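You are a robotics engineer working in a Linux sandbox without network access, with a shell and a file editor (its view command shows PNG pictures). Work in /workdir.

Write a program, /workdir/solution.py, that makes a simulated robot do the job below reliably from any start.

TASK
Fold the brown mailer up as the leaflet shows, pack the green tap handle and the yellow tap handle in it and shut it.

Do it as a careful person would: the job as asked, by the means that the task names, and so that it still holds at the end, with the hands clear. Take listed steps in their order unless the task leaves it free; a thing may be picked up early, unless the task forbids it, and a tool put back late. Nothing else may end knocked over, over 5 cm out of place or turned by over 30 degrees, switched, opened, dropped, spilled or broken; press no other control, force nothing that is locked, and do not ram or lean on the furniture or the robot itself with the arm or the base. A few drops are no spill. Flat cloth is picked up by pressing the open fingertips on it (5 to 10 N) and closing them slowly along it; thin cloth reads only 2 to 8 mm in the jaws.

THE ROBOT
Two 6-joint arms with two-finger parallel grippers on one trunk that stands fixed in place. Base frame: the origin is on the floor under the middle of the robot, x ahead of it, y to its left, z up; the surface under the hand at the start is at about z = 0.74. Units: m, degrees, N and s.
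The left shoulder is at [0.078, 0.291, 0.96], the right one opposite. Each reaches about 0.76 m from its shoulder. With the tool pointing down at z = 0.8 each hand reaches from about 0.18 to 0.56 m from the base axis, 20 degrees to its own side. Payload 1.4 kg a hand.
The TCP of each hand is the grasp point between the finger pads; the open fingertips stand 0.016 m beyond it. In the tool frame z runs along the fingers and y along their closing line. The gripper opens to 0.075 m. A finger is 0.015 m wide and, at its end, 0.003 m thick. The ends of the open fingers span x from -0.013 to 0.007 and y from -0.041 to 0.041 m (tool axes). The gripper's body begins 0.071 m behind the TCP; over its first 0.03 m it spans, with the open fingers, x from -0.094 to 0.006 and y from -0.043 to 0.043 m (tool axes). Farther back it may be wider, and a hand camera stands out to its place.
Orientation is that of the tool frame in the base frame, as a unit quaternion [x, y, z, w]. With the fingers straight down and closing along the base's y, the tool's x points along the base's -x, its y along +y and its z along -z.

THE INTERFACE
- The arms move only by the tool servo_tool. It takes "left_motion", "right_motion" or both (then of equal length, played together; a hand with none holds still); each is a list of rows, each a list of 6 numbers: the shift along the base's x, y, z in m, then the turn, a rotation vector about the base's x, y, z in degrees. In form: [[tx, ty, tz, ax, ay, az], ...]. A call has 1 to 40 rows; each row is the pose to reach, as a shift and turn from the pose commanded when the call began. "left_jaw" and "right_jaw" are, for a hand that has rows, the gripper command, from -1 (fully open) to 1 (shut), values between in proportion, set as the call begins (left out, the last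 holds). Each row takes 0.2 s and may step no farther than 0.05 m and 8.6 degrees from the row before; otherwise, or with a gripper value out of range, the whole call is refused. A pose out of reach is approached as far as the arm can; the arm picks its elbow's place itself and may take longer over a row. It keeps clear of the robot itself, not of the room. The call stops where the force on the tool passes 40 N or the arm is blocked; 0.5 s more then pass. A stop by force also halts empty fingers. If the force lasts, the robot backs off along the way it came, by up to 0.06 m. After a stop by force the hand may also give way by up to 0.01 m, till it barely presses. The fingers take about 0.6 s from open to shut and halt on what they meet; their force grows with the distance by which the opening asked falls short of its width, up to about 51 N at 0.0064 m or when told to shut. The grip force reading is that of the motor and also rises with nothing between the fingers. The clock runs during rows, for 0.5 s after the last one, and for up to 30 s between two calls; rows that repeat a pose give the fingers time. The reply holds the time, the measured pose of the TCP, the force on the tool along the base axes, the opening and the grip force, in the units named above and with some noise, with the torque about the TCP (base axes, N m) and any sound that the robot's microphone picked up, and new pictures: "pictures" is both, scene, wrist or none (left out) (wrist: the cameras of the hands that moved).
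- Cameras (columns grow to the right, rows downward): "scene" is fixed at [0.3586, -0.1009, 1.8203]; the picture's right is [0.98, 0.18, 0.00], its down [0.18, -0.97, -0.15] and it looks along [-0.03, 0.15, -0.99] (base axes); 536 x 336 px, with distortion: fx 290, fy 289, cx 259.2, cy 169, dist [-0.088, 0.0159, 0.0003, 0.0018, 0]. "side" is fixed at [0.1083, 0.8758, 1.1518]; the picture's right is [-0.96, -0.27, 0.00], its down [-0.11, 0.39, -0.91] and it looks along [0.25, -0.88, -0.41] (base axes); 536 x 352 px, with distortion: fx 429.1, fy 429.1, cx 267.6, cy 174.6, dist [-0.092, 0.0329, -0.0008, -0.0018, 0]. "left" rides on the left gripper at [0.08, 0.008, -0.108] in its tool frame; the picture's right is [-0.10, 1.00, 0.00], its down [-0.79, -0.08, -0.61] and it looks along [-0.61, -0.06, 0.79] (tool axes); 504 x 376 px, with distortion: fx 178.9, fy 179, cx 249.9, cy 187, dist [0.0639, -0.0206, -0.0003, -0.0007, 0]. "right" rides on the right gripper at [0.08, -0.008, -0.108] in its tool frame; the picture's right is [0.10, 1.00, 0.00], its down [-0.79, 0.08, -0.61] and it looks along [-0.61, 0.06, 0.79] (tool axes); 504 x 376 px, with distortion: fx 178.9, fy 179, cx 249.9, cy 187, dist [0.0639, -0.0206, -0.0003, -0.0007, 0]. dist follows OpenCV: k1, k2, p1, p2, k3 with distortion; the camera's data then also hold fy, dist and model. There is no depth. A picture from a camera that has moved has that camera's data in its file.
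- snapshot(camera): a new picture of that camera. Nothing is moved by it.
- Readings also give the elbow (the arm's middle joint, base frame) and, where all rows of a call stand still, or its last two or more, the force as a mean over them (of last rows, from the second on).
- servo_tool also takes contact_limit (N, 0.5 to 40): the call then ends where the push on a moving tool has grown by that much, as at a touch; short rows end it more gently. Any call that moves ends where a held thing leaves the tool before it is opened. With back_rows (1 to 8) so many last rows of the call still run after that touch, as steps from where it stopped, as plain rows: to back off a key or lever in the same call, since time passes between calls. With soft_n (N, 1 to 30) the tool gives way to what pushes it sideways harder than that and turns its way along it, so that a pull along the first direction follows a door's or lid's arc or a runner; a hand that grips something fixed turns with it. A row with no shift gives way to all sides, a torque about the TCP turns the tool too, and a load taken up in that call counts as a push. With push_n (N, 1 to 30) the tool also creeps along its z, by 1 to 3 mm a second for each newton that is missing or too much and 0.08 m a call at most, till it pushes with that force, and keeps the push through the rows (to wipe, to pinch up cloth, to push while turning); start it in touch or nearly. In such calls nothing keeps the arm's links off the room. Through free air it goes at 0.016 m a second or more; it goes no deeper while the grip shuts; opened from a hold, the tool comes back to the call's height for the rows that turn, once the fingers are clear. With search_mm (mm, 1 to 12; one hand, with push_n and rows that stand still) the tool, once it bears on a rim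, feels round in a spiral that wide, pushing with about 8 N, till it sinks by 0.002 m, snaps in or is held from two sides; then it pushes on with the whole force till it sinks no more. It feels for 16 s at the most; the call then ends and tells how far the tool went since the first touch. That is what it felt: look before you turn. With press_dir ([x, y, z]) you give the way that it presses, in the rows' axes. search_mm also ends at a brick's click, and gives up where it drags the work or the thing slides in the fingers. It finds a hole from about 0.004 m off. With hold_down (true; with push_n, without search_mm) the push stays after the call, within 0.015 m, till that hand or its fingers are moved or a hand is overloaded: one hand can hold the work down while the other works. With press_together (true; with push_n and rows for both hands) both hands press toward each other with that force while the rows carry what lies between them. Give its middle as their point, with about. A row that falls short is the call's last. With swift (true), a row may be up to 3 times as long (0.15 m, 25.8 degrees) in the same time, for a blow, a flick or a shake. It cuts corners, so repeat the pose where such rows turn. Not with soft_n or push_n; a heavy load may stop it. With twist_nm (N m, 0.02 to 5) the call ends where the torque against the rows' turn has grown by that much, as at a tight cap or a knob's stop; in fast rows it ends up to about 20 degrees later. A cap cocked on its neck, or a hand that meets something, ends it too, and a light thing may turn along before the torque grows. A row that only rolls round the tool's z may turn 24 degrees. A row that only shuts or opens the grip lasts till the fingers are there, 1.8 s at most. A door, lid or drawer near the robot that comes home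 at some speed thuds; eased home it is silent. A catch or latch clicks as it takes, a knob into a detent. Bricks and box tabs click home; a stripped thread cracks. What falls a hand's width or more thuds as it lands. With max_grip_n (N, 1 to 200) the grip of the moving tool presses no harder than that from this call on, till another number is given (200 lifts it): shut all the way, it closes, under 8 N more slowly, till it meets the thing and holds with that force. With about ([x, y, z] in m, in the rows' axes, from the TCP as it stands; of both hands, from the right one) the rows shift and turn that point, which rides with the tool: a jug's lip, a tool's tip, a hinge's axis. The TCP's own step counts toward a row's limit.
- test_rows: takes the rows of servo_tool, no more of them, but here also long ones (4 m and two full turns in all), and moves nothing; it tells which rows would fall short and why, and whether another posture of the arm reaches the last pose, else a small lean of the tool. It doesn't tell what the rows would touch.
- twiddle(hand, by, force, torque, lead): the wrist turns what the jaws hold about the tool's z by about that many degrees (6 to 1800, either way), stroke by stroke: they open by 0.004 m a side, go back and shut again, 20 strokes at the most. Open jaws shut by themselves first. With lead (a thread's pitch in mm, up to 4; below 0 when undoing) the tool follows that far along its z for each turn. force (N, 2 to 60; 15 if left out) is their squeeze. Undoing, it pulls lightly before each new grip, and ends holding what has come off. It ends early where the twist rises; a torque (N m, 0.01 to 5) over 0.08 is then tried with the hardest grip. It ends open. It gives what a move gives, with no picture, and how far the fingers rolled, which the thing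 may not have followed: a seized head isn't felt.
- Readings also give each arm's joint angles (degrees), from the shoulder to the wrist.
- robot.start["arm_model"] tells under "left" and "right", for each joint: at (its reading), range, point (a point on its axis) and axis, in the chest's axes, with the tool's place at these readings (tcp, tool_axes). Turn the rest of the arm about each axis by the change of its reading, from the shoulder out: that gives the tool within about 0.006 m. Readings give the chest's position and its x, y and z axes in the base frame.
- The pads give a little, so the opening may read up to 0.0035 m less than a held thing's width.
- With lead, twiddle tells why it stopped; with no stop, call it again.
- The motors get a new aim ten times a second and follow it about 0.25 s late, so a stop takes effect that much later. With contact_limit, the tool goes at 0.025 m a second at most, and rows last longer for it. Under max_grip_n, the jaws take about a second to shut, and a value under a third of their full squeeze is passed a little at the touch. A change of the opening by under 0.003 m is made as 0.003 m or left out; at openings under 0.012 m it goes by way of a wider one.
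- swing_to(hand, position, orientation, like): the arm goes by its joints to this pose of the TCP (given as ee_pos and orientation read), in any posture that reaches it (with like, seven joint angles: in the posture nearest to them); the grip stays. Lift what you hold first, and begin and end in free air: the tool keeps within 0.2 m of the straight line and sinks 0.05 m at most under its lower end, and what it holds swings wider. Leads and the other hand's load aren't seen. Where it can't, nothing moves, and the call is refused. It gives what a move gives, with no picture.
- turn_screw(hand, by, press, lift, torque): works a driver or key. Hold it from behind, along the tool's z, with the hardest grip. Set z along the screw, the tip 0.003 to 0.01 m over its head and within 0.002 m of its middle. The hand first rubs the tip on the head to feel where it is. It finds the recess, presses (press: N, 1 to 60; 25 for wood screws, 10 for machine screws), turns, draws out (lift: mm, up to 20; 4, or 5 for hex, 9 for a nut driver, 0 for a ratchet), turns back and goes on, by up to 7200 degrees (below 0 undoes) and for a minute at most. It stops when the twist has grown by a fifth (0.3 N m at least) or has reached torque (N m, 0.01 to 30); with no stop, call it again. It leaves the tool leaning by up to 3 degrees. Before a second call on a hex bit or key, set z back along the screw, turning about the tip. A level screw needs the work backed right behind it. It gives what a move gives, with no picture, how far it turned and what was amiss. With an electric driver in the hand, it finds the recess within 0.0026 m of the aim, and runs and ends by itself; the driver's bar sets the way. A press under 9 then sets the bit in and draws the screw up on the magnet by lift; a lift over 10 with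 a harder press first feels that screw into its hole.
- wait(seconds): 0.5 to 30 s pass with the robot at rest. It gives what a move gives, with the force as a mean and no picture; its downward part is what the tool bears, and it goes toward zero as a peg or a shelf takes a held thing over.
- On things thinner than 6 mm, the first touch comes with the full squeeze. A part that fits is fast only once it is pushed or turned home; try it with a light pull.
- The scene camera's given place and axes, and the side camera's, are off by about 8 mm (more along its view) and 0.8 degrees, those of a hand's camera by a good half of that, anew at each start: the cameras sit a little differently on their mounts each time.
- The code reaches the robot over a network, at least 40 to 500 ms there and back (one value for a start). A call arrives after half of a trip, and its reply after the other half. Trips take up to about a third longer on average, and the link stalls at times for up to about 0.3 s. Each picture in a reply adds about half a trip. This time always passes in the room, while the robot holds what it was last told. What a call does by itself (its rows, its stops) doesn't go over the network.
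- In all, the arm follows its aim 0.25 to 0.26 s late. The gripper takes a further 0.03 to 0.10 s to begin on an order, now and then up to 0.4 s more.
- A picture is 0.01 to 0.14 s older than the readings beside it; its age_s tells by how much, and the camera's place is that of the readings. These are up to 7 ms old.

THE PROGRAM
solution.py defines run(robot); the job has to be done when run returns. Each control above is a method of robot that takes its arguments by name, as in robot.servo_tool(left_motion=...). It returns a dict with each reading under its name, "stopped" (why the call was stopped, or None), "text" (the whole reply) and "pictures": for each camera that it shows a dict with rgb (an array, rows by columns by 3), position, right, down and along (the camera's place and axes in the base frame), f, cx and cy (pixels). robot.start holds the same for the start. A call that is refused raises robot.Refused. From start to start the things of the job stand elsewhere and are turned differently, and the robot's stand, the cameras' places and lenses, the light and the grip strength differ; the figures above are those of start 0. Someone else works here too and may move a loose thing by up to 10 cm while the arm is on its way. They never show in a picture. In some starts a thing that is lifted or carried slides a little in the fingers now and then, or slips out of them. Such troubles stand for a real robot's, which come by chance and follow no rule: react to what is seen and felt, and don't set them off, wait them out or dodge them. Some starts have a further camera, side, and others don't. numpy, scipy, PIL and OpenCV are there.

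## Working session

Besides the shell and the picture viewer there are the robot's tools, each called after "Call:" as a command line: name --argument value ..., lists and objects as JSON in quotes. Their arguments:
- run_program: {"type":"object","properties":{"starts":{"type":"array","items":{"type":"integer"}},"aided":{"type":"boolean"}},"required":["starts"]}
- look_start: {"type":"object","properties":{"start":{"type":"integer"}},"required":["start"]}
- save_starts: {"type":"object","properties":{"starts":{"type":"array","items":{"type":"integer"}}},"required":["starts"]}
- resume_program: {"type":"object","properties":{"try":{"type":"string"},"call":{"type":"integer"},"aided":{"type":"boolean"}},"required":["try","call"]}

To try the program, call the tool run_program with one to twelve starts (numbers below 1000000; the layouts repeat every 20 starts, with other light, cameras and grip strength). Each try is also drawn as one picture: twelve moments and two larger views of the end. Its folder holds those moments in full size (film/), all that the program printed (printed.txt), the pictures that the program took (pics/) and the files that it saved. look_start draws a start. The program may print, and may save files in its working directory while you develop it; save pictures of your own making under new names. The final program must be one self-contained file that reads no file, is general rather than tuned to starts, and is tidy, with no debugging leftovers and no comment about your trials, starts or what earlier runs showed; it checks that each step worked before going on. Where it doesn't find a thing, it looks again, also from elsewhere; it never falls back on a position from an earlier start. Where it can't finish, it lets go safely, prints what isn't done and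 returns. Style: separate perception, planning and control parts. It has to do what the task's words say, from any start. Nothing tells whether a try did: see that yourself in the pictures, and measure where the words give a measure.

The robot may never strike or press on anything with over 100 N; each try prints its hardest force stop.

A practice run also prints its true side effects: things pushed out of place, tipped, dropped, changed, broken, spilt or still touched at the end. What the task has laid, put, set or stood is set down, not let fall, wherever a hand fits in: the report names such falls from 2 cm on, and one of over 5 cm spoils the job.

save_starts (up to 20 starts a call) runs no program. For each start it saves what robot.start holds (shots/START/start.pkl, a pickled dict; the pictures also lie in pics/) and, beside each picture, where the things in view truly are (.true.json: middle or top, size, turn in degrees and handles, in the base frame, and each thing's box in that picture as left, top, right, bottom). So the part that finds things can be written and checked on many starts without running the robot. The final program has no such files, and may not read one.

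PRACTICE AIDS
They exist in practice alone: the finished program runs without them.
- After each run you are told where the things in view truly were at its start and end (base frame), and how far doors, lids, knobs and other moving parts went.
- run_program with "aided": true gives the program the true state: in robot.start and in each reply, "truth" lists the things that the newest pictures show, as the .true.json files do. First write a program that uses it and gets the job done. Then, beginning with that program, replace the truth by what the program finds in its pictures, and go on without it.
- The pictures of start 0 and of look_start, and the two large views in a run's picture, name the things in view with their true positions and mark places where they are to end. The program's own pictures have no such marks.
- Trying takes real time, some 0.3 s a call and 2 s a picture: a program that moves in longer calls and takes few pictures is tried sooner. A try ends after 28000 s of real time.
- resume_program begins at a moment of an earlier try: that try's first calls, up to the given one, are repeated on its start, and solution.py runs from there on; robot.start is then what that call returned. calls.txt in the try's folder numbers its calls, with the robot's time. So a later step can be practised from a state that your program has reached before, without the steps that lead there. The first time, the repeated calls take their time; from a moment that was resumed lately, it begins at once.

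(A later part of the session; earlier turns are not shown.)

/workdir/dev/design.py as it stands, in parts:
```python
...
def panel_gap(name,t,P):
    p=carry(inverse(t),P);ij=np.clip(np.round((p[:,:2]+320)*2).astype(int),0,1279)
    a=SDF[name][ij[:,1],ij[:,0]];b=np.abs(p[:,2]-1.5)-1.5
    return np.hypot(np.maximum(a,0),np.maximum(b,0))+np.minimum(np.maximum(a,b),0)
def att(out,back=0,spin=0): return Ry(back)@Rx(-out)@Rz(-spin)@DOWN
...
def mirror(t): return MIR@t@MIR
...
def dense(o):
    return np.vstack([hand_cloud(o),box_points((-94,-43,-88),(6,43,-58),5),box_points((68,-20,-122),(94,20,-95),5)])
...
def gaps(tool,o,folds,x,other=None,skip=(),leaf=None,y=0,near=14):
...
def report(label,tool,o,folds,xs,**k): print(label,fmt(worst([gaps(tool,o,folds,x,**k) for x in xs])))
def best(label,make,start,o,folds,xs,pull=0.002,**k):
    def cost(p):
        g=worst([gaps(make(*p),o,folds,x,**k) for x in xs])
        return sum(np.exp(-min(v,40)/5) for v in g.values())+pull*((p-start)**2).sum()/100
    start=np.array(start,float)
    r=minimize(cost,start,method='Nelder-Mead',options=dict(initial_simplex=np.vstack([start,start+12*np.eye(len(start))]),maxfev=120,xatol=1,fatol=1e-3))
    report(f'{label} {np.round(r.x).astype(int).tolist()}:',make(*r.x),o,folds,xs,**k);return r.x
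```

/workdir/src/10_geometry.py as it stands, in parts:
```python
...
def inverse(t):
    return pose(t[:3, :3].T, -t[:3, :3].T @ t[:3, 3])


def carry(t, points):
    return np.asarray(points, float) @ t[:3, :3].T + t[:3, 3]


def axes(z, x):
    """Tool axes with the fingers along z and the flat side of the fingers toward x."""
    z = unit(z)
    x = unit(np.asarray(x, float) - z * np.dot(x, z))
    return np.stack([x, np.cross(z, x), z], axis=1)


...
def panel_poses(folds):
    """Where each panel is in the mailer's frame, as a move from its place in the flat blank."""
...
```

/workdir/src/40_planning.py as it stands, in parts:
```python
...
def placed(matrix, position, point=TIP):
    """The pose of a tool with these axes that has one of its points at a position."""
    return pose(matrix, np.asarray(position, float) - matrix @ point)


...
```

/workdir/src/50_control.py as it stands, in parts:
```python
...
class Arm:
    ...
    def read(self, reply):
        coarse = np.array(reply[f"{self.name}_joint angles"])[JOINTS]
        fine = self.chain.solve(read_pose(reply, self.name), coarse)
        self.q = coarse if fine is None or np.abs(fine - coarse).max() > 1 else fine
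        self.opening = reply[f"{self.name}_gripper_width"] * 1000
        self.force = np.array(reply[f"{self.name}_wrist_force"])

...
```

```bash
cd /workdir; cat src/30_perception.py src/35_calibration.py; cat dev/lib.py dev/base.py dev/dry.py
```

```text
# ======================================================================================
# Perception
# ======================================================================================

class View:
    """One picture, with its lens and the pose (camera to base frame) at which it is taken to be."""

    def __init__(self, name, picture):
        self.name = name
        self.rgb = np.asarray(picture["rgb"], np.float32)
        self.focal = np.array([picture["f"], picture.get("fy", picture["f"])])
        self.centre = np.array([picture["cx"], picture["cy"]])
        self.dist = np.array(picture.get("dist", np.zeros(5)), float)
        self.given = pose(axes(picture["along"], picture["right"]), np.array(picture["position"]) * 1000)
        self.pose = self.given
        self.grey = self.rgb.mean(axis=2)
        self.warmth = self.rgb[..., 0] - self.rgb[..., 2]
        self.joints = None
        self.opening = None

    def pixels(self, local):
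        """Pixels of points given in the camera's frame."""
        xy = local[..., :2] / np.maximum(local[..., 2:], 1.0)
        x, y = xy[..., 0], xy[..., 1]
        r2 = np.minimum(x * x + y * y, 3.5)
        k1, k2, p1, p2, k3 = self.dist
        bent = xy * (1 + r2 * (k1 + r2 * (k2 + r2 * k3)))[..., None]
        bent += np.stack([2 * p1 * x * y + p2 * (r2 + 2 * x * x), p1 * (r2 + 2 * y * y) + 2 * p2 * x * y], -1)
        return bent * self.focal + self.centre

    def project(self, points):
        return self.pixels(carry(inverse(self.pose), points))

    def on_plane(self, pixels, z):
        """Where the rays through these pixels meet a level plane."""
        matrix = np.array([[self.focal[0], 0, self.centre[0]], [0, self.focal[1], self.centre[1]], [0, 0, 1]])
        xy = cv2.undistortPoints(np.asarray(pixels, float).reshape(-1, 1, 2), matrix, self.dist)[:, 0]
        rays = np.c_[xy, np.ones(len(xy))] @ self.pose[:3, :3].T
        return self.pose[:3, 3] + rays * ((z - self.pose[2, 3]) / rays[:, 2])[:, None]


def sample(image, pixels):
    return map_coordinates(image, [pixels[..., 1], pixels[..., 0]], order=1, cval=np.nan)


def strongest(response, offsets):
    """Offset, to a fraction of a step, and height of the peak in each row."""
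    response = np.nan_to_num(response)
    rows = np.arange(len(response))
    k = response[:, 1:-1].argmax(axis=1) + 1
    a, b, c = response[rows, k - 1], response[rows, k], response[rows, k + 1]
    shift = np.clip(0.5 * (a - c) / np.minimum(a - 2 * b + c, -1e-9), -1, 1)
    return offsets[k] + shift * (offsets[1] - offsets[0]), b, k


def image_normals(view, local, along, outward):
    """Pixels of edge points given in the camera's frame, and the edges' outward normals there."""
    uv = view.pixels(local)
    normals = unit((view.pixels(local + along) - uv)[:, ::-1] * [1, -1])
    return uv, normals * np.sign(((view.pixels(local + outward) - uv) * normals).sum(axis=1))[:, None]


def blank_outline(spacing=4.0):
    """Points on the top face's outline of the flat blank, with outward normals; slits are left out."""
    points, normals = [], []
    for _, _, _, outline in PANELS.values():
        corners = np.array([c[:2] for c in outline], float)
        turn = np.sign(cv2.contourArea(corners.astype(np.float32), oriented=True))
        for a, b, (_, _, cut) in zip(corners, np.roll(corners, -1, axis=0), outline):
            length = np.linalg.norm(b - a)
            if cut and length > 5:
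                count = max(1, int(length / spacing))
                points += [a + (b - a) * (k + 0.5) / count for k in range(count)]
                normals += [turn * np.array([b[1] - a[1], a[0] - b[0]]) / length] * count
    points, normals = np.array(points), np.array(normals)
    free = ~on_blank(points + 4.5 * normals)
    return np.c_[points[free], np.full(free.sum(), CARD)], np.c_[normals[free], np.zeros(free.sum())]


def blank_mask():
    """The flat blank at a pixel a mm, its origin at MASK_ORIGIN."""
    mask = np.zeros((2 * MASK_ORIGIN, 2 * MASK_ORIGIN), np.uint8)
    for _, _, _, outline in PANELS.values():
        cv2.fillPoly(mask, [np.int32(np.round([np.add(c[:2], MASK_ORIGIN) for c in outline]))], 1)
    return mask


def on_blank(points):
    ij = np.clip(np.round(points[..., :2]).astype(int) + MASK_ORIGIN, 0, 2 * MASK_ORIGIN - 1)
    return BLANK_MASK[ij[..., 1], ij[..., 0]] > 0


MASK_ORIGIN = 320
BLANK_MASK = blank_mask()
OUTLINE, OUTLINE_NORMALS = blank_outline()


def find_outline(view, blank_to_camera, reach):
    """Where the card's colour ends near each point of the flat blank's outline: points, pixels, normals."""
    local, turn = carry(blank_to_camera, OUTLINE), blank_to_camera[:3, :3].T
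    uv, normals = image_normals(view, local, np.cross(OUTLINE_NORMALS, [0, 0, 1]) @ turn, OUTLINE_NORMALS @ turn)
    offsets = np.arange(-reach - 4, reach + 4.01, 0.5)
    line = uv[:, None] + normals[:, None] * offsets[:, None]
    warmth, grey = sample(view.warmth, line), sample(view.grey, line)
    fall = -gaussian_filter1d(np.nan_to_num(warmth), 2, axis=1, order=1)[:, 7:-7]
    offset, strength, k = strongest(fall, offsets[7:-7])
    rows = np.arange(len(uv))
    inside, outside = grey[rows, k], grey[rows, k + 14]
    good = (strength > 0.016 * inside) & (outside > 0.55 * inside) & np.isfinite(grey).all(axis=1) & (local[:, 2] > 30)
    if view.joints is not None:
        good &= uv[:, 1] < view.centre[1] + 70
    return OUTLINE[good], (uv + normals * offset[:, None])[good], normals[good]


SIGHT_PIVOT = np.array([0, 0, 150.0])
ARM_NOISE = np.array([0.25, 0.25, 0.25, 0.8, 0.8, 0.8])


def pose_error(t):
    """A small move in a camera's frame, as a turn about and a shift of a point near the fingertips."""
    return np.r_[rotation_vector(t), carry(t, SIGHT_PIVOT) - SIGHT_PIVOT]


def align_blank(view, blank_to_camera):
    """The flat blank's pose in a camera's frame, from a guess; its weight, and how many edge points fit."""
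    x = np.zeros(6)

    def moved(x):
        return pose(None, x[3:]) @ turn_about(SIGHT_PIVOT, x[:3]) @ blank_to_camera

    for reach in (20, 14, 8, 4, 2, 2):
        points, pixels, normals = find_outline(view, moved(x), reach)
        fit = least_squares(lambda x: np.r_[((view.pixels(carry(moved(x), points)) - pixels) * normals).sum(axis=1),
                                            x[:3] / 12, x[3:] / 33], x, loss="cauchy", f_scale=reach / 6)
        x = fit.x
    covariance = np.linalg.inv(fit.jac.T @ fit.jac + 1e-4 * np.eye(6)) + np.diag(ARM_NOISE ** 2)
    return moved(x), np.linalg.inv(np.linalg.cholesky(covariance)), int((np.abs(fit.fun[:-6]) < 0.8).sum())


FINGER_EDGES = (((7, 2.6, 13), (7, 4.85, 0), (0, 1, 0)), ((7, 4.8, 0), (7, 6.3, -9), (0, 1, 0)),
                ((7, 7.5, -13), (7, 19.6, -42), (0, 1, 0)), ((-6.8, 0.3, 15.8), (-30.6, 0.3, -17.4), (0, -1, 0)))


def finger_edges(opening):
    """Points, directions and outward normals of the fingers' outlines as the hand's camera sees them."""
    points, along, outward = [], [], []
    for s in (1, -1):
        flip = np.array([1, s, 1])
        for a, b, out in FINGER_EDGES:
            a, b = ((np.array(p) + [0, opening / 2, 0]) * flip for p in (a, b))
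            for share in np.linspace(0.05, 0.95, 8):
                points.append(a + (b - a) * share)
                along.append(unit(b - a))
                outward.append(np.array(out) * flip)
    return np.array(points), np.array(along), np.array(outward, float)


def find_fingers(views, mount):
    """How far a hand's camera sits from its given place, from the outline of the fingers in its pictures."""
    view = views[0]
    bright = np.log(np.max([v.rgb.max(axis=2) for v in views], axis=0) + 10)
    points, along, outward = finger_edges(np.median([v.opening for v in views]))
    shift = np.zeros(3)
    for reach in (12, 8, 4, 2):
        to_camera = inverse(pose(None, shift) @ mount)
        turn = to_camera[:3, :3].T
        uv, normals = image_normals(view, carry(to_camera, points), along @ turn, outward @ turn)
        offsets = np.arange(-reach - 3, reach + 3.01, 0.5)
        profile = np.exp(sample(bright, uv[:, None] + normals[:, None] * offsets[:, None]))
        offset, _, _ = strongest(gaussian_filter1d(profile, 2, axis=1, order=1)[:, 5:-5], offsets[5:-5])
        pixels = uv + normals * offset[:, None]
        fit = least_squares(lambda x: np.r_[((view.pixels(carry(inverse(pose(None, x) @ mount), points)) - pixels)
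                                             * normals).sum(axis=1), x / 10], shift, loss="cauchy", f_scale=reach / 5)
        shift = fit.x
    return shift


def calibrate(arms, sightings, fingers, blank):
    """Joint offsets and camera mounts of both arms, and the blank's pose, from the hands' views of it.

    A sighting is a hand, its joint readings, the blank's pose in its camera and the weight of that pose.
    """
    spread = np.r_[np.tile(np.r_[[3.0] * 6, [4.0] * 3, [0.3] * 3], 2), [30.0] * 3]

    def unpack(x):
        parts = dict(zip(HANDS, (x[:12], x[12:24])))
        mounts = {hand: shifted(arms[hand].mount, p[6:9]) @ pose(rotation(p[9:])) for hand, p in parts.items()}
        return parts, mounts, blank @ planar(*x[24:], z=0)

    def residuals(x):
        parts, mounts, place = unpack(x)
        out = [x / spread] + [(parts[hand][6:9] - fingers[hand]) / 1.0 for hand in HANDS]
        for hand, joints, seen, weight in sightings:
            camera = arms[hand].chain.forward(joints + parts[hand][:6]) @ mounts[hand]
            out.append(weight @ pose_error(inverse(camera) @ place @ inverse(seen)))
        return np.concatenate(out)

    fit = least_squares(residuals, np.zeros(27), loss="soft_l1")
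    fit = least_squares(residuals, fit.x, loss="cauchy", f_scale=2.0)
    parts, mounts, place = unpack(fit.x)
    misfits = np.sqrt((fit.fun[33:].reshape(-1, 6) ** 2).mean(axis=1))
    return {hand: p[:6] for hand, p in parts.items()}, mounts, place, misfits


import pickle, os, time
np.set_printoptions(precision=2,suppress=True,linewidth=200)
def truth(r):
    return {t['name'].replace('brown mailer ',''):t for t in r.get('truth',[])}
AB={'back wall':'B','front wall':'F','lid':'lid','tuck flap':'tuck'}
for s_,S_ in(('left','L'),('right','R')):
    AB.update({s_+' back ear':S_+'be',s_+' front ear':S_+'fe',s_+' outer wall':S_+'o',s_+' wall top':S_+'t',s_+' inner wall':S_+'i',s_+' lid wing':S_+'w'})
def angles(r):
    T=truth(r); m=T.get('brown mailer')
    s=' '.join(f"{AB[k]}={T[k]['now']:.0f}" for k in AB if k in T and abs(T[k]['now'])>0.6)
    return s+(f" M={np.round(np.array(m['centre'])*1000,1).tolist()},{m['yaw']+90:.1f},t{m['tilt']}" if m else '')
def true_frame(r):
    m=truth(r)['brown mailer']; return planar(m['centre'][0]*1000,m['centre'][1]*1000,m['yaw']+90)
DOWN=np.diag([-1.,1,-1])
def Rx(a): return rotation([a,0,0])
def Ry(a): return rotation([0,a,0])
def Rz(a): return rotation([0,0,a])
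def show(rig,label,cam='side'):
    rig.look(cam)
    print(label,'|',angles(rig.shot),'|',' '.join(f"{h[0]}:miss{np.round(a.miss,1).tolist()} F{np.round(a.force).astype(int).tolist()}" for h,a in rig.arms.items()))
def start_key(robot):
    return '%.4f_%.4f'%tuple(robot.start['left_ee_pos'][:2])+'_%.3f'%robot.start['pictures']['left']['f']
def dev_calibrate(rig,robot,n=10):
    M=true_frame(robot.start); f='/workdir/dev/cal_%s.pkl'%start_key(robot)
    home={h:M@placed(DOWN,[-30,SIDE[h]*330,130]) for h in HANDS}
    rig.move({h:[home[h]] for h in HANDS},free=True)
    if os.path.exists(f):
        off,mounts,place,lags=pickle.load(open(f,'rb'))
    else:
        rng=np.random.default_rng(1); S=[];fing={}
        for h,s in SIDE.items():
            arm=rig.arms[h];V=[]
            while len(V)<n:
                R=rotation(np.r_[rng.uniform(-35,35,2),0])@Rz(s*rng.uniform(-120,20))@DOWN
                t=M@placed(R,[rng.uniform(250,450)-M[0,3],s*rng.uniform(-10,170),rng.uniform(50,130)])
                cam,heel=carry(t,[[80,0,-108],[-95,0,-50]])
                if min(cam[2],heel[2])<790 or cam[0]<200: continue
                try:
                    g=arm.trace(subdivide(Step(arm.target),[t],30,6)+subdivide(Step(t),[home[h]],30,6))
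                    if min(arm.chain.margin(q) for q in g)<5: continue
                except Trouble: continue
                rig.move({h:[t]},free=True); print(h,'miss',arm.miss,arm.goal-arm.q)
                v=rig.look(h);V.append(v);seen,w,cnt=align_blank(v,inverse(v.pose)@M)
                if cnt>60: S.append((h,v.joints,seen,w))
            fing[h]=find_fingers(V,arm.mount); print(h,'lags',arm.lags,'fingers',fing[h])
            rig.move({h:[home[h]]},free=True)
        off,mounts,place,mis=calibrate(rig.arms,S,fing,M); print(off,mis,'place',(inverse(M)@place)[:3,3],yaw_of(inverse(M)@place))
        for h in HANDS: print(h,(mounts[h]-rig.arms[h].mount)[:3,3])
        lags={h:rig.arms[h].lags for h in HANDS}
        pickle.dump((off,mounts,place,lags),open('cal_%s.pkl'%start_key(robot),'wb'))
    for h in HANDS: a=rig.arms[h];a.offsets=off[h];a.mount=mounts[h]
    return place
def overlay(v,M,name,folds={},scale=2):
    im=cv2.resize(np.uint8(v.rgb[...,::-1]),None,fx=scale,fy=scale,interpolation=cv2.INTER_CUBIC)
    for k,t in panel_poses(folds).items():
        c=np.array([[*p[:2],CARD] for p in PANELS[k][3]]);c=np.vstack([c,c[:1]])
        pts=np.vstack([np.linspace(a,b,max(2,int(np.linalg.norm(a-b)/3))) for a,b in zip(c,c[1:])])
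        w=carry(M@t,pts);w=w[carry(inverse(v.pose),w)[:,2]>20]
        for p in (v.project(w)+0.5)*scale-0.5: cv2.circle(im,(int(round(p[0])),int(round(p[1]))),0,(255,255,0))
    cv2.imwrite(name+'.png',im)
def seen_tip(rig,h,M,pt=TIP,name=None):
    v=rig.look(h);seen,w,n=align_blank(v,inverse(v.pose)@M)
    if name: overlay(v,M,name)
    return carry(inverse(seen)@inverse(rig.arms[h].mount),pt),carry(inverse(M)@rig.arms[h].pose,pt),n
import pickle,glob,re,sys
exec(''.join(open(f).read() for f in sorted(glob.glob('/workdir/src/[1-5]*.py')))+open('/workdir/dev/lib.py').read())
def load(st): return pickle.load(open(f'/workdir/shots/{st}/start.pkl','rb'))
"""usage: dry.py start file...  : runs run(robot) kinematically and reports tight spots"""
import sys,json,traceback
from base import *
import base
st=int(sys.argv[1]);S=load(st)
T=[]
for f in glob.glob(f'/workdir/shots/{st}/pics/*.true.json'):
    t=json.load(open(f));T+=t if isinstance(t,list) else t['things']
S['truth']=T
class Fake:
    start=S
    class Refused(Exception):pass
G=base.__dict__
class Dry(Rig):
    dry=True;shot=S
    def call(s,*a,**k): return s.reply
    def look(s,c): s.shot=S;return None
    def play(s,aims,options): s.aims=aims
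    def grip(s,h,o,**k): s.arms[h].opening=o
    def move(s,paths,speed=30.,spin=6.,jaws=None,**k):
        for h,o in (jaws or {}).items(): s.arms[h].opening=o
        Q={h:s.arms[h].trace(subdivide(Step(s.arms[h].target,s.arms[h].push),p,speed,spin)) for h,p in paths.items()}
        n=max(map(len,Q.values()));gap=tr=low=mg=999
        Rig.move(s,paths,speed,spin,jaws,**{**k,'free':False})
        for i in range(n):
            q={h:Q[h][min(i,len(Q[h])-1)] if h in Q else s.arms[h].goal for h in HANDS}
            sh={h:Shape(a.chain,q[h]+a.offsets,a.opening) for h,a in s.arms.items()}
            gap=min(gap,sh['left'].gap(sh['right']))
            for h in Q:
                a=s.arms[h];tr=min(tr,sh[h].gap_to(trunk_distance),Shape(a.chain,s.aims[h][i],a.opening).gap_to(trunk_distance));mg=min(mg,a.chain.margin(s.aims[h][i]))
                c=hand_cloud(int(round(a.opening/5))*5);low=min(low,sh[h].hand[c[:,2]<-30,2].min()-TABLE_Z)
        for h in Q: a=s.arms[h];a.q=a.goal.copy();a.aim=s.aims[h][-1]
        if gap<12 or tr<5 or low<10 or mg<5 or os.environ.get('ALL'):
            fr=[f for f in traceback.extract_stack() if f.filename in sys.argv[2:]]
            print('line',[f.lineno for f in fr],list(Q),f'arms {gap:.0f} trunk {tr:.0f} low {low:.0f} joint {mg:.0f}')
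RigOrig=Rig
G['Rig']=Dry
G['show']=lambda *a,**k:None
def fake_cal(rig,robot,n=0):
    M=true_frame(S);rig.move({h:[M@placed(DOWN,[-30,SIDE[h]*330,130])] for h in HANDS});return M
G['dev_calibrate']=fake_cal
for f in sys.argv[2:]: exec(compile(open(f).read(),f,'exec'),G)
G['run'](Fake)
```

```bash
cd /workdir; cat dev/design.py dev/d1.py dev/e13.py dev/e15.py dev/sheet.py; ls start0/pics v | head -50
```

```text
"""offline clearance tool; the acting hand is the left one, the holder the right one (mirrored pose)"""
from base import *
from scipy.optimize import minimize
from scipy.ndimage import distance_transform_edt as edt
S0=load(3);ARM={h:Arm(h,S0) for h in HANDS}
SDF={}
for n,(_,_,_,o) in PANELS.items():
    m=np.zeros((1280,1280),np.uint8);cv2.fillPoly(m,[np.int32(np.round((np.array([c[:2] for c in o])+320)*2))],1)
    SDF[n]=((edt(1-m)-edt(m))/2).astype(np.float32)
def panel_gap(name,t,P):
    p=carry(inverse(t),P);ij=np.clip(np.round((p[:,:2]+320)*2).astype(int),0,1279)
    a=SDF[name][ij[:,1],ij[:,0]];b=np.abs(p[:,2]-1.5)-1.5
    return np.hypot(np.maximum(a,0),np.maximum(b,0))+np.minimum(np.maximum(a,b),0)
def att(out,back=0,spin=0): return Ry(back)@Rx(-out)@Rz(-spin)@DOWN
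MIR=np.diag([1.,-1,1,1])
def mirror(t): return MIR@t@MIR
@lru_cache
def dense(o):
    return np.vstack([hand_cloud(o),box_points((-94,-43,-88),(6,43,-58),5),box_points((68,-20,-122),(94,20,-95),5)])
def ik(h,t,seed=None):
    ch=ARM[h].chain
    for sd in ([seed] if seed is not None else [])+[ARM[h].q,ARM[h].q*[0,1,1,.3,1,0]]:
        q=ch.solve(t,sd)
        if q is not None and ch.margin(q)>-40: return q
def crossing(name,t,T,o):
    """depth by which a panel cuts through the solid hand"""
    c=np.array([[*p[:2],1.5] for p in PANELS[name][3]])
    return 0
def gaps(tool,o,folds,x,other=None,skip=(),leaf=None,y=0,near=14):
    M=planar(x,y,0);c=dense(int(o));P=carry(tool,c);g={}
    far=c[:,2]<16-near
    for n,t in panel_poses(folds).items():
        if n in skip: continue
        d=panel_gap(n,t,P[far]).min()
        if d<25: g[n]=d
    g['table']=P[c[:,2]<-20,2].min()
    q=ik('left',M@tool)
    if q is None: g['joint']=-50;return g
    sh=Shape(ARM['left'].chain,q,o);g['joint']=ARM['left'].chain.margin(q);g['trunk']=sh.gap_to(trunk_distance)
    g['table']=min(g['table'],(sh.middles[:,2]-sh.radii).min()-740)
    leaf=leaf or max(580,x+275 if folds.get('back',0)<80 else 0)
    g['leaf']=sh.gap_to(lambda p:np.maximum((leaf-p[:,0])*cos(25)+(p[:,2]-740)*sin(25),p[:,2]-1010))
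    if other is not None:
        q2=ik('right',M@mirror(other[0]))
        g['arm']=sh.gap(Shape(ARM['right'].chain,q2,other[1])) if q2 is not None else -99
    return g
def fmt(g,lim=20): return ' '.join(f"{k.replace('left ','L').replace('right ','R')}={v:.0f}" for k,v in sorted(g.items(),key=lambda kv:kv[1]) if v<lim)
def worst(gs): return {k:min(g[k] for g in gs if k in g) for k in {k for g in gs for k in g}}
def report(label,tool,o,folds,xs,**k): print(label,fmt(worst([gaps(tool,o,folds,x,**k) for x in xs])))
def best(label,make,start,o,folds,xs,pull=0.002,**k):
    def cost(p):
        g=worst([gaps(make(*p),o,folds,x,**k) for x in xs])
        return sum(np.exp(-min(v,40)/5) for v in g.values())+pull*((p-start)**2).sum()/100
    start=np.array(start,float)
    r=minimize(cost,start,method='Nelder-Mead',options=dict(initial_simplex=np.vstack([start,start+12*np.eye(len(start))]),maxfev=120,xatol=1,fatol=1e-3))
    report(f'{label} {np.round(r.x).astype(int).tolist()}:',make(*r.x),o,folds,xs,**k);return r.x
from design import *
xs=(305,380)
HOLD=(placed(att(38,0,90),[-2,20,3]),75)
report('holder',HOLD[0],75,{'back':92},xs)
# pinch on the wing
for gam in (30,40):
  for psi in (0,20,-15):
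    print('gamma',gam,'psi',psi)
    flat=placed(axes([-sin(-psi),-cos(psi),0],[-1,0,0]),[168,91.9+30,1.5],(0,0,0))
    for b in (0,45,70,90):
        f={'back':b,'left wing':gam};t=panel_poses(f)['left wing']@flat
        report(f'  b{b}',t,3,f,xs,other=HOLD,skip=('left wing',))
HOLD=(placed(att(38,0,90),[-53,15,3]),50)
report('holder2',HOLD[0],50,{'back':172,'lid':-80},xs)
p=(60,20,0)
for b,lid in((45,0),(60,0),(75,0),(96,-43),(110,-45),(135,-55),(172,-80)):
    f={'back':b,'lid':lid,'left wing':25}
    c=carry(panel_poses(f)['back'],[51.5+52,88,-1])
    p=best(f'b{b}',lambda o,k,s:placed(att(o,k,s),c,(7,0,16)),p,0,f,xs,other=HOLD)
def run(robot):
    rig=Rig(robot); M=dev_calibrate(rig,robot); h='right'; s=-1; A=rig.arms[h]
    def W(F): return M[:3,:3]@np.array(F,float)
    O=Ry(-18)@axes([0,0,-1],[-1,0,0]); lead=np.array([5,s*37.5,16])
    def where(): return carry(inverse(M)@A.pose,lead).round(1)
    def see(l): rig.look('side'); print(l,angles(rig.shot),where(),A.miss.round(1)); return truth(rig.shot)
    OH=axes([0,-sin(40),-cos(40)],[0,1,0])
    def hold(u,v,F):
        rig.move({'left':[M@placed(OH,[u,v,60]),M@placed(OH,[u,v,12])]},free=True); rig.settle('left')
        rig.move({'left':[M@placed(OH,[u,v,4]),Step(M@placed(OH,[u,v,4]),[0,0,-F])]},speed=3)
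    def unhold(): t=rig.arms['left'].target; rig.move({'left':[t,shifted(t,[0,0,50])]},speed=15)
    u,edge,hinge=169,144,91.9; L=edge-hinge; F=12
    def P(v,z,F=(0,0,0),tilt=7): return Step(M@placed(Rx(-s*tilt)@O,[u,s*v,z],lead),W(np.array(F)*[1,s,1]))
    hold(160,15,22)
    for k in range(3):
        rig.move({h:[P(edge+25,50),P(edge+7,12)]},free=True,jaws={h:75}); rig.settle(h)
        rig.move({h:[P(edge+7,-2),P(edge+7,-2,(0,0,-2))]},speed=3); z0=where()[2]
        rig.move({h:[P(edge-4,z0,(0,-2,-2)),P(edge-3,z0,(0,-F,-3))]},speed=3); see('pushed')
        rig.move({h:[P(hinge+(L-3)*cos(t),z0+L*sin(t),(0,-F*(1-t/100),0)) for t in range(4,41,4)]},speed=2); see('arc')
        w=where(); rig.move({h:[P(s*w[1]+3,w[2]+2),P(edge+8,w[2]+5)]},speed=8); T=see('rel')
        if hasattr(rig,'dry') or T['right lid wing']['now']>7: break
    else: return
    lead=np.array([5,s*15,16])
    rig.move({h:[P(edge+20,40,tilt=20),P(edge+15,12,tilt=50)]},speed=15,jaws={h:30},free=True); rig.settle(h)
    rig.move({h:[P(edge+15,3,tilt=50)]},speed=4,free=True); rig.settle(h)
    rig.move({h:[P(edge-10,3,tilt=50)]},speed=4); see('under')
    G=M@placed(Rx(-s*50)@O,[u,s*(hinge+28*cos(40)),1.5+28*sin(40)])
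    rig.move({h:[G]},speed=4); see('lifted'); rig.grip(h,0); see('pinched'); print(A.opening)
    unhold(); hold(-5,20,22); see('held')
    def lid(b,a): return M@panel_poses({'back':b,'lid':a-b})['lid']@inverse(M)@G
    last=0
    for b in (20,45,70):
        rig.move({'right':[lid(t,0) for t in np.linspace(last,b,4)]},speed=6); see(f'b{b}'); last=b
    rig.grip('right',75); see('rel')
def run(robot):
    rig=Rig(robot); M=dev_calibrate(rig,robot); h='right'; s=-1; A=rig.arms[h]
    def W(F): return M[:3,:3]@np.array(F,float)
    O=Ry(-18)@axes([0,0,-1],[-1,0,0]); lead=np.array([5,s*37.5,16])
    def where(): return carry(inverse(M)@A.pose,lead).round(1)
    def see(l): rig.look('side'); print(l,angles(rig.shot),where(),A.miss.round(1)); return truth(rig.shot)
    OH=axes([0,-sin(40),-cos(40)],[0,1,0])
    def hold(u,v,F):
        rig.move({'left':[M@placed(OH,[u,v,60]),M@placed(OH,[u,v,12])]},free=True); rig.settle('left')
        rig.move({'left':[M@placed(OH,[u,v,4]),Step(M@placed(OH,[u,v,4]),[0,0,-F])]},speed=3)
    def unhold(): t=rig.arms['left'].target; rig.move({'left':[t,shifted(t,[0,0,50])]},speed=15)
    u,edge,hinge=169,144,91.9; L=edge-hinge; F=12
    def P(v,z,F=(0,0,0),tilt=7): return Step(M@placed(Rx(-s*tilt)@O,[u,s*v,z],lead),W(np.array(F)*[1,s,1]))
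    hold(160,35,22)
    for k in range(3):
        rig.move({h:[P(edge+25,50),P(edge+7,12)]},free=True,jaws={h:75}); rig.settle(h)
        rig.move({h:[P(edge+7,-2),P(edge+7,-2,(0,0,-2))]},speed=3); z0=where()[2]
        rig.move({h:[P(edge-4,z0,(0,-2,-2)),P(edge-3,z0,(0,-F,-3))]},speed=3); see('pushed')
        rig.move({h:[P(hinge+(L-3)*cos(t),z0+L*sin(t),(0,-F*(1-t/100),0)) for t in range(4,41,4)]},speed=2); see('arc')
        w=where(); rig.move({h:[P(s*w[1]+3,w[2]+2),P(edge+8,w[2]+5)]},speed=8); T=see('rel')
        if hasattr(rig,'dry') or T['right lid wing']['now']>7: break
    else: return
    lead=np.array([5,-s*2.3,16]); r=40
    def push(t,F=0): return P(hinge+r*cos(t)+1.5*sin(t),max(3,1.5+r*sin(t)-1.5*cos(t)),(0,-F*sin(t),F*cos(t)),tilt=np.interp(t,[0,90,180],[50,40,30]))
    rig.move({h:[P(edge+20,40,tilt=30),P(edge+15,12,tilt=50)]},speed=15,jaws={h:0},free=True); rig.settle(h)
    rig.move({h:[P(edge+15,3,tilt=50)]},speed=4,free=True); rig.settle(h)
    rig.move({h:[push(0)]},speed=4); last=0
    for goal,wait,F in((100,0,0),(100,25,0),(100,0,0),(100,0,0),(145,0,0),(178,0,3),(178,0,15),(178,25,15)):
        rig.move({h:[push(t) for t in np.linspace(last,goal,12)]+[push(goal,F)]},speed=7)
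        if wait: rig.call('wait',seconds=wait)
        see(f'push{goal},{wait},{F}'); last=0.58*(goal-12)-30
        rig.move({h:[push(t) for t in np.linspace(goal,last,8)]},speed=10); see('  rel')
    rig.call('wait',seconds=25); see('waited')
import sys,glob
from PIL import Image,ImageDraw
def sheet(files,cols,scale=1,crop=None,out='/workdir/v/s.png',rot=False):
    ims=[]
    for f in files:
        im=Image.open(f).convert('RGB')
        if rot and ('left' in f or 'right' in f): im=im.rotate(180)
        if crop: im=im.crop(crop)
        im=im.resize((int(im.width*scale),int(im.height*scale)),Image.LANCZOS)
        ImageDraw.Draw(im).text((3,3),f.split('/')[-1][:-4],fill=(255,0,0)); ims.append(im)
    w=max(i.width for i in ims);h=max(i.height for i in ims)
    W=Image.new('RGB',(w*cols,h*((len(ims)+cols-1)//cols)))
    for k,i in enumerate(ims): W.paste(i,(w*(k%cols),h*(k//cols)))
    W.save(out)
if __name__=='__main__':
    a=sys.argv[1:]
    fs=[f for p in a[2:] for f in sorted(glob.glob(p))]
    sheet(fs,int(a[0]),float(a[1]))
start0/pics:
000_left.json
000_left.png
000_right.json
000_right.png
000_scene.json
000_scene.png
000_side.json
000_side.png

v:
a.png
all.png
b.png
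left.png
s.png
scene.png
side.png
```

View /workdir/start0/pics/000_scene.png

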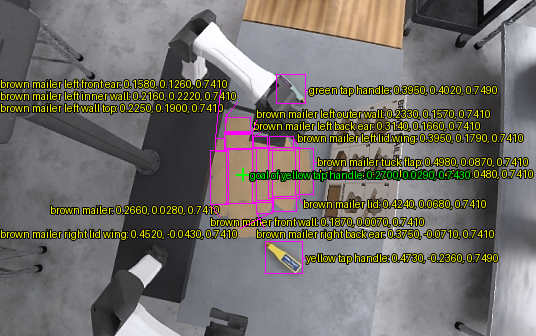

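View /workdir/start0/pics/000_side.png

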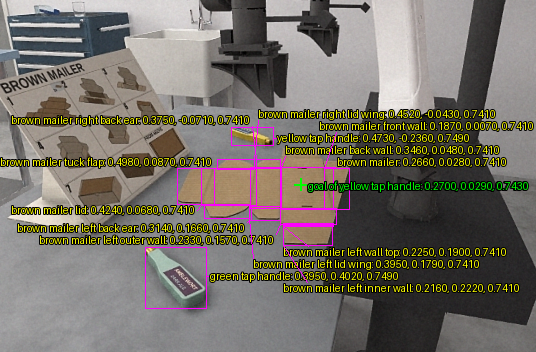

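```bash
cd /workdir/dev; python3 - <<'E'
import re
s=open('design.py').read()
s=s.replace("def gaps(tool,o,folds,x,other=None,skip=(),leaf=None,y=0,near=14):","def gaps(tool,o,folds,x,other=None,skip=(),leaf=None,y=0,near=14,root=np.eye(4)):")
s=s.replace("d=panel_gap(n,t,P[far]).min()","d=panel_gap(n,root@t,P[far]).min()")
s=s.replace("leaf=leaf or max(580,x+275 if folds.get('back',0)<80 else 0)","leaf=leaf or max(580,x+275 if folds.get('back',0)<25 else 0)")
open('design.py','w').write(s)
E
cat > d2.py <<'E'
from design import *
xs=(305,380)
for out in (38,25):
  HOLD=(placed(att(out,0,90),[-84,20,3]),30)
  for a in (0,45,60):
    root=inverse(panel_poses({'front':a})['front'])
    report(f'holder out{out} a{a}',HOLD[0],30,{'front':a},xs,root=root)
HOLD=(placed(att(38,0,90),[-84,20,3]),30)
for gam in (40,):
  for psi in (0,18):
    flat=placed(axes([sin(psi),-cos(psi),0],[-1,0,0]),[168,91.9+28,1.5],(0,0,0))
    for a in (0,30,45,60):
        root=inverse(panel_poses({'front':a})['front'])
        f={'front':a,'left wing':gam};t=root@panel_poses(f)['left wing']@flat
        report(f'psi {psi}  a{a}',t,3,f,xs,other=HOLD,skip=('left wing',),root=root)
print('back overfold holder')
for u,o,pit,out in ((-35,20,-15,38),(-30,30,-15,38),(-30,30,-20,30),(-30,30,-25,20)):
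  for lid in (-80,-90):
    report(f'u{u} o{o} pitch{pit} out{out} lid{lid}',placed(att(out,pit,90),[u,15,3]),o,{'back':172,'lid':lid,'front':28},(400,))
E
python3 d2.py
```

```text
holder out38 a0 front=8 trunk=13 floor=15
holder out38 a45 front=8 trunk=13 floor=14
holder out38 a60 front=8 trunk=13 floor=14
holder out25 a0 front=11 trunk=13 floor=17
holder out25 a45 front=11 trunk=13 floor=16
holder out25 a60 front=11 trunk=13 floor=16
psi 0  a0 leaf=13
psi 0  a30 
psi 0  a45 
psi 0  a60 joint=20
psi 18  a0 
psi 18  a30 
psi 18  a45 joint=20
psi 18  a60 joint=5
back overfold holder
u-35 o20 pitch-15 out38 lid-80 lid=-1 front=3 floor=3 tuck=5 Lwing=8 back=14 Lfront ear=19
u-35 o20 pitch-15 out38 lid-90 front=3 floor=3 lid=5 back=14 Lwing=16 Lfront ear=19
u-30 o30 pitch-15 out38 lid-80 lid=-1 tuck=0 front=2 floor=2 back=6 Lwing=8
u-30 o30 pitch-15 out38 lid-90 lid=0 front=2 floor=2 back=6 Lwing=12 tuck=16
u-30 o30 pitch-20 out30 lid-80 lid=-1 front=2 floor=2 tuck=8 back=9 Lwing=17
u-30 o30 pitch-20 out30 lid-90 front=2 floor=2 lid=5 back=9
u-30 o30 pitch-25 out20 lid-80 front=1 floor=3 lid=6 back=13 tuck=16
u-30 o30 pitch-25 out20 lid-90 front=1 floor=3 lid=8 back=13
```

```bash
cd /workdir/dev; cat > d3.py <<'E'
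from design import *
xs=(330,400)
HP=placed(att(30,-18,90),[-38,-10,3],(7,0,16));HOLD=(HP,0)
def lid_for(b):
    for lid in np.arange(0,-120,-1.):
        f={'back':b,'lid':lid};P=carry(mirror(HP),dense(0));pp=panel_poses(f)
        if min(panel_gap(n,pp[n],P).min() for n in('lid','tuck'))>1 and carry(inverse(pp['lid']),P)[:,2].min()>-100 and np.percentile(carry(inverse(pp['lid']),P[np.abs(P[:,1])<92])[:,2],0)>3: return lid
for b in (90,100,110,120,135,150,172): print(b,lid_for(b))
report('holder',HP,0,{'back':172,'lid':-80,'front':28},(305,400))
flat=placed(axes([0,-1,0],[-1,0,0]),[168,91.9+28,1.5],(0,0,0))
for b in (45,70,80,90):
    f={'back':b,'left wing':40};t=panel_poses(f)['left wing']@flat
    report(f'  pinch b{b}',t,3,f,(305,380),other=HOLD,skip=('left wing',))
p=(76,8,8)
for b,lid,r in((36,0,95),(50,0,85),(65,0,70),(80,0,54),(96,-43,52),(110,-45,52),(135,-60,52),(155,-70,52),(172,-80,52)):
    f={'back':b,'lid':lid,'left wing':22,'front':28}
    c=carry(panel_poses(f)['back'],[51.5+r,84,-1])
    p=best(f'b{b}',lambda o,k,s:placed(att(o,k,s),c,(7,0,16)),p,0,f,xs,other=HOLD)
E
time python3 d3.py
```

```text
90 0.0
100 0.0
110 0.0
120 0.0
135 -22.0
150 -45.0
172 -78.0
holder lid=4 trunk=7 floor=11 front=12 tuck=13
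  pinch b45 
  pinch b70 joint=11
  pinch b80 joint=-14 trunk=-13
  pinch b90 joint=-50
b36 [0, -36, 25]: lid=11 Lwing=11
b50 [4, -50, 5]: Lwing=10 lid=11
b65 [15, -63, 9]: Lwing=8 lid=9 back=14 Lback ear=17 arm=19
b80 [24, -59, 33]: lid=4 Lwing=5 back=6 Lback ear=9 arm=11 trunk=18
b96 [18, -55, 27]: lid=4 back=4 Lwing=5 arm=5 Lback ear=9 Lfront ear=18
b110 [21, -55, 28]: Lwing=2 lid=2 back=3 arm=5 Lback ear=8 Lfront ear=12
b135 [20, -51, 25]: lid=-1 Lwing=-1 arm=4 back=4 Lback ear=9 tuck=10 Lfront ear=18 joint=20
b155 [19, 20, 12]: lid=11 Lwing=12 back=14 Lback ear=15 joint=19
b172 [9, 15, 23]: lid=11 back=14 Lwing=14 floor=17 Lback ear=18 tuck=19
real	0m13.202s
user	0m12.937s
sys	0m0.269s
```

```bash
cd /workdir/dev; python3 - <<'E'
s=open('design.py').read()
s=s.replace("near=14,root=np.eye(4)):","near=14,root=np.eye(4),pushes=None):")
s=s.replace("    g['table']=P[c[:,2]<-20,2].min()\n","    g['table']=P[c[:,2]<-20,2].min()\n    if pushes:\n        k=(c[:,2]<2)&(c[:,2]>-12);g['side']=-carry(inverse(root@panel_poses(folds)[pushes]),P[k])[:,2].max()+6\n")
open('design.py','w').write(s)
E
cat > d3.py <<'E'
from design import *
xs=(330,400)
HP=placed(att(30,-18,90),[-38,-10,3],(7,0,16));HOLD=(HP,0)
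p=(76,8,8)
for b,lid,r,p in((32,0,95,(76,8,8)),(50,0,85,(76,8,8)),(65,0,70,(76,8,8)),(80,0,54,(63,33,20)),(96,-43,52,(72,23,28)),(110,-45,52,(61,30,36)),(135,-60,52,(39,31,53)),(155,-70,52,(30,25,45)),(172,-80,52,(18,20,35))):
    f={'back':b,'lid':lid,'left wing':22,'front':28}
    c=carry(panel_poses(f)['back'],[51.5+r,84,-1])
    p=best(f'b{b}',lambda o,k,s:placed(att(o,k,s),c,(7,0,16)),p,0,f,xs,other=HOLD,pushes='back',pull=0.01)
E
time python3 d3.py
```

```text
b32 [71, -54, -23]: side=-8 Lwing=-1 leaf=-1 Linner=6 lid=6 table=9 Ltop=14 Louter=20
b50 [83, -10, 22]: side=-2 Lwing=-1 lid=6 joint=7 leaf=8 Linner=13 table=16
b65 [85, 5, 16]: Lwing=0 side=2 joint=4 lid=6 back=7 Lback ear=9 leaf=10
b80 [74, 11, 36]: back=1 Lback ear=1 Lwing=2 side=3 lid=5 leaf=11 joint=14
b96 [77, 18, 36]: back=1 Lback ear=2 Lwing=4 lid=6 side=7 joint=10 leaf=12
b110 [74, 26, 47]: back=4 Lback ear=4 Lwing=5 lid=6 side=10 joint=12 leaf=13
b135 [39, 23, 20]: lid=8 Lwing=9 back=10 Lback ear=10 leaf=15 side=16
b155 [22, 22, 25]: lid=11 Lwing=13 back=13 Lback ear=15 joint=17 side=19 tuck=20
b172 [17, 18, 30]: lid=11 back=13 Lwing=14 Lback ear=16 floor=17 side=19
real	0m14.370s
user	0m13.997s
sys	0m0.269s
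```

```bash
cd /workdir/dev; cat > d3.py <<'E'
from design import *
xs=(305,380)
HP=placed(att(30,-18,90),[-38,-10,3],(7,0,16));HOLD=(HP,0)
def one(b,lid,r,v,p,opt=True):
    f={'back':b,'lid':lid,'left wing':22,'front':28}
    c=carry(panel_poses(f)['back'],[51.5+r,v,-1])
    mk=lambda o,k,s:placed(att(o,k,s),c,(7,0,16))
    if opt: best(f'b{b} r{r}',mk,p,0,f,xs,other=HOLD,pushes='back',pull=0.01)
    else: report(f'b{b} r{r} {p}',mk(*p),0,f,xs,other=HOLD,pushes='back')
for b in (28,50,75,95,118): one(b,0,195,72,(80,0,40))
for r in (150,100,52): one(118,0,r,78,(50,20,40))
E
time python3 d3.py
```

```text
b28 r195 [84, -11, 21]: joint=-50 side=-5 leaf=-3 tuck=-1
b50 r195 [89, -7, 43]: side=-0 tuck=1 joint=3 leaf=15
b75 r195 [70, 22, 7]: tuck=2 side=8 leaf=16 joint=16
b95 r195 [60, 25, 26]: tuck=5 side=11 joint=17
b118 r195 [49, 22, 42]: tuck=9 side=15
b118 r150 [35, 24, 37]: tuck=11 lid=11 Lwing=11 side=17 joint=17
b118 r100 [36, 25, 41]: lid=10 Lwing=12 side=16 joint=20
b118 r52 [37, 26, 45]: lid=10 back=11 Lwing=13 Lback ear=15 side=16 joint=19
real	0m12.234s
user	0m11.831s
sys	0m0.361s
```

```bash
cd /workdir/dev; sed -i 's/^def att(out,back=0,spin=0): .*/def att(out,back=0,spin=0): return rotation([-out,back,0])@Rz(-spin)@DOWN/' design.py
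cat > d3.py <<'E'
from design import *
print(ARM['left'].chain.limits.T,ARM['left'].q)
xs=(305,380)
HP=placed(att(30,-18,90),[-38,-10,3],(7,0,16));HOLD=(HP,0)
def one(b,lid,r,v,p,opt=True,side=True,dz=-1):
    f={'back':b,'lid':lid,'left wing':22,'front':28}
    c=carry(panel_poses(f)['back'],[51.5+r,v,dz])
    mk=lambda o,k,s:placed(att(o,k,s),c,(7,0,16))
    if opt: best(f'b{b} r{r}',mk,p,0,f,xs,other=HOLD,pushes='back' if side else None,pull=0.01)
    else: report(f'b{b} r{r} {p}',mk(*p),0,f,xs,other=HOLD,pushes='back' if side else None)
for b in (28,40,55,75,95,118): one(b,0,178,74,(66,-10,10),False,False,dz=-10)
for b in (28,55,75,95,118): one(b,0,178,74,(66,-10,10),True,False,dz=-10)
for b,lid,r,p in ((118,0,150,(40,20,40)),(118,0,52,(40,20,40)),(135,-20,52,(35,20,40)),(172,-78,52,(18,18,30)),(150,-68,52,(30,22,35)),(125,-55,52,(50,22,35)),(100,-42,52,(70,20,30))): one(b,lid,r,84,p)
E
time python3 d3.py
```

```text
[[-148.  -88.    2.  -88.    2. -118.]
 [ 173.  118.  175.   88.  178.  118.]] [16.97 14.46 89.54 75.81 90.54 16.6 ]
b28 r178 (66, -10, 10) leaf=-60 tuck=-1 lid=19
b40 r178 (66, -10, 10) leaf=-30 tuck=-1 lid=20
b55 r178 (66, -10, 10) tuck=0 leaf=14
b75 r178 (66, -10, 10) tuck=3
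b95 r178 (66, -10, 10) tuck=7
b118 r178 (66, -10, 10) tuck=10
b28 r178 [95, 9, 5]: joint=-50 tuck=8
b55 r178 [89, -15, 28]: tuck=3 joint=12 lid=17
b75 r178 [64, 6, -4]: tuck=9
b95 r178 [56, 6, 7]: tuck=12
b118 r178 [55, 1, 14]: tuck=13
b118 r150 [36, 22, 31]: lid=11 tuck=11 Lwing=11 joint=16 side=17
b118 r52 [34, 22, 34]: lid=11 back=11 Lwing=11 Lback ear=12 side=17 joint=18
b135 r52 [28, 22, 42]: lid=13 back=13 Lwing=14 Lback ear=15 side=19
b172 r52 [13, 17, 29]: lid=11 back=14 Lwing=14 Lback ear=17 floor=17 side=20
b150 r52 [25, 25, 15]: lid=11 Lwing=13 back=13 Lback ear=14 joint=16 side=19
b125 r52 [56, 25, 34]: Lwing=7 lid=7 back=9 Lback ear=9 leaf=13 side=15 joint=17
b100 r52 [75, 11, 19]: back=3 Lback ear=4 Lwing=5 lid=6 side=9 joint=12 leaf=13
real	0m16.697s
user	0m16.281s
sys	0m0.318s
```

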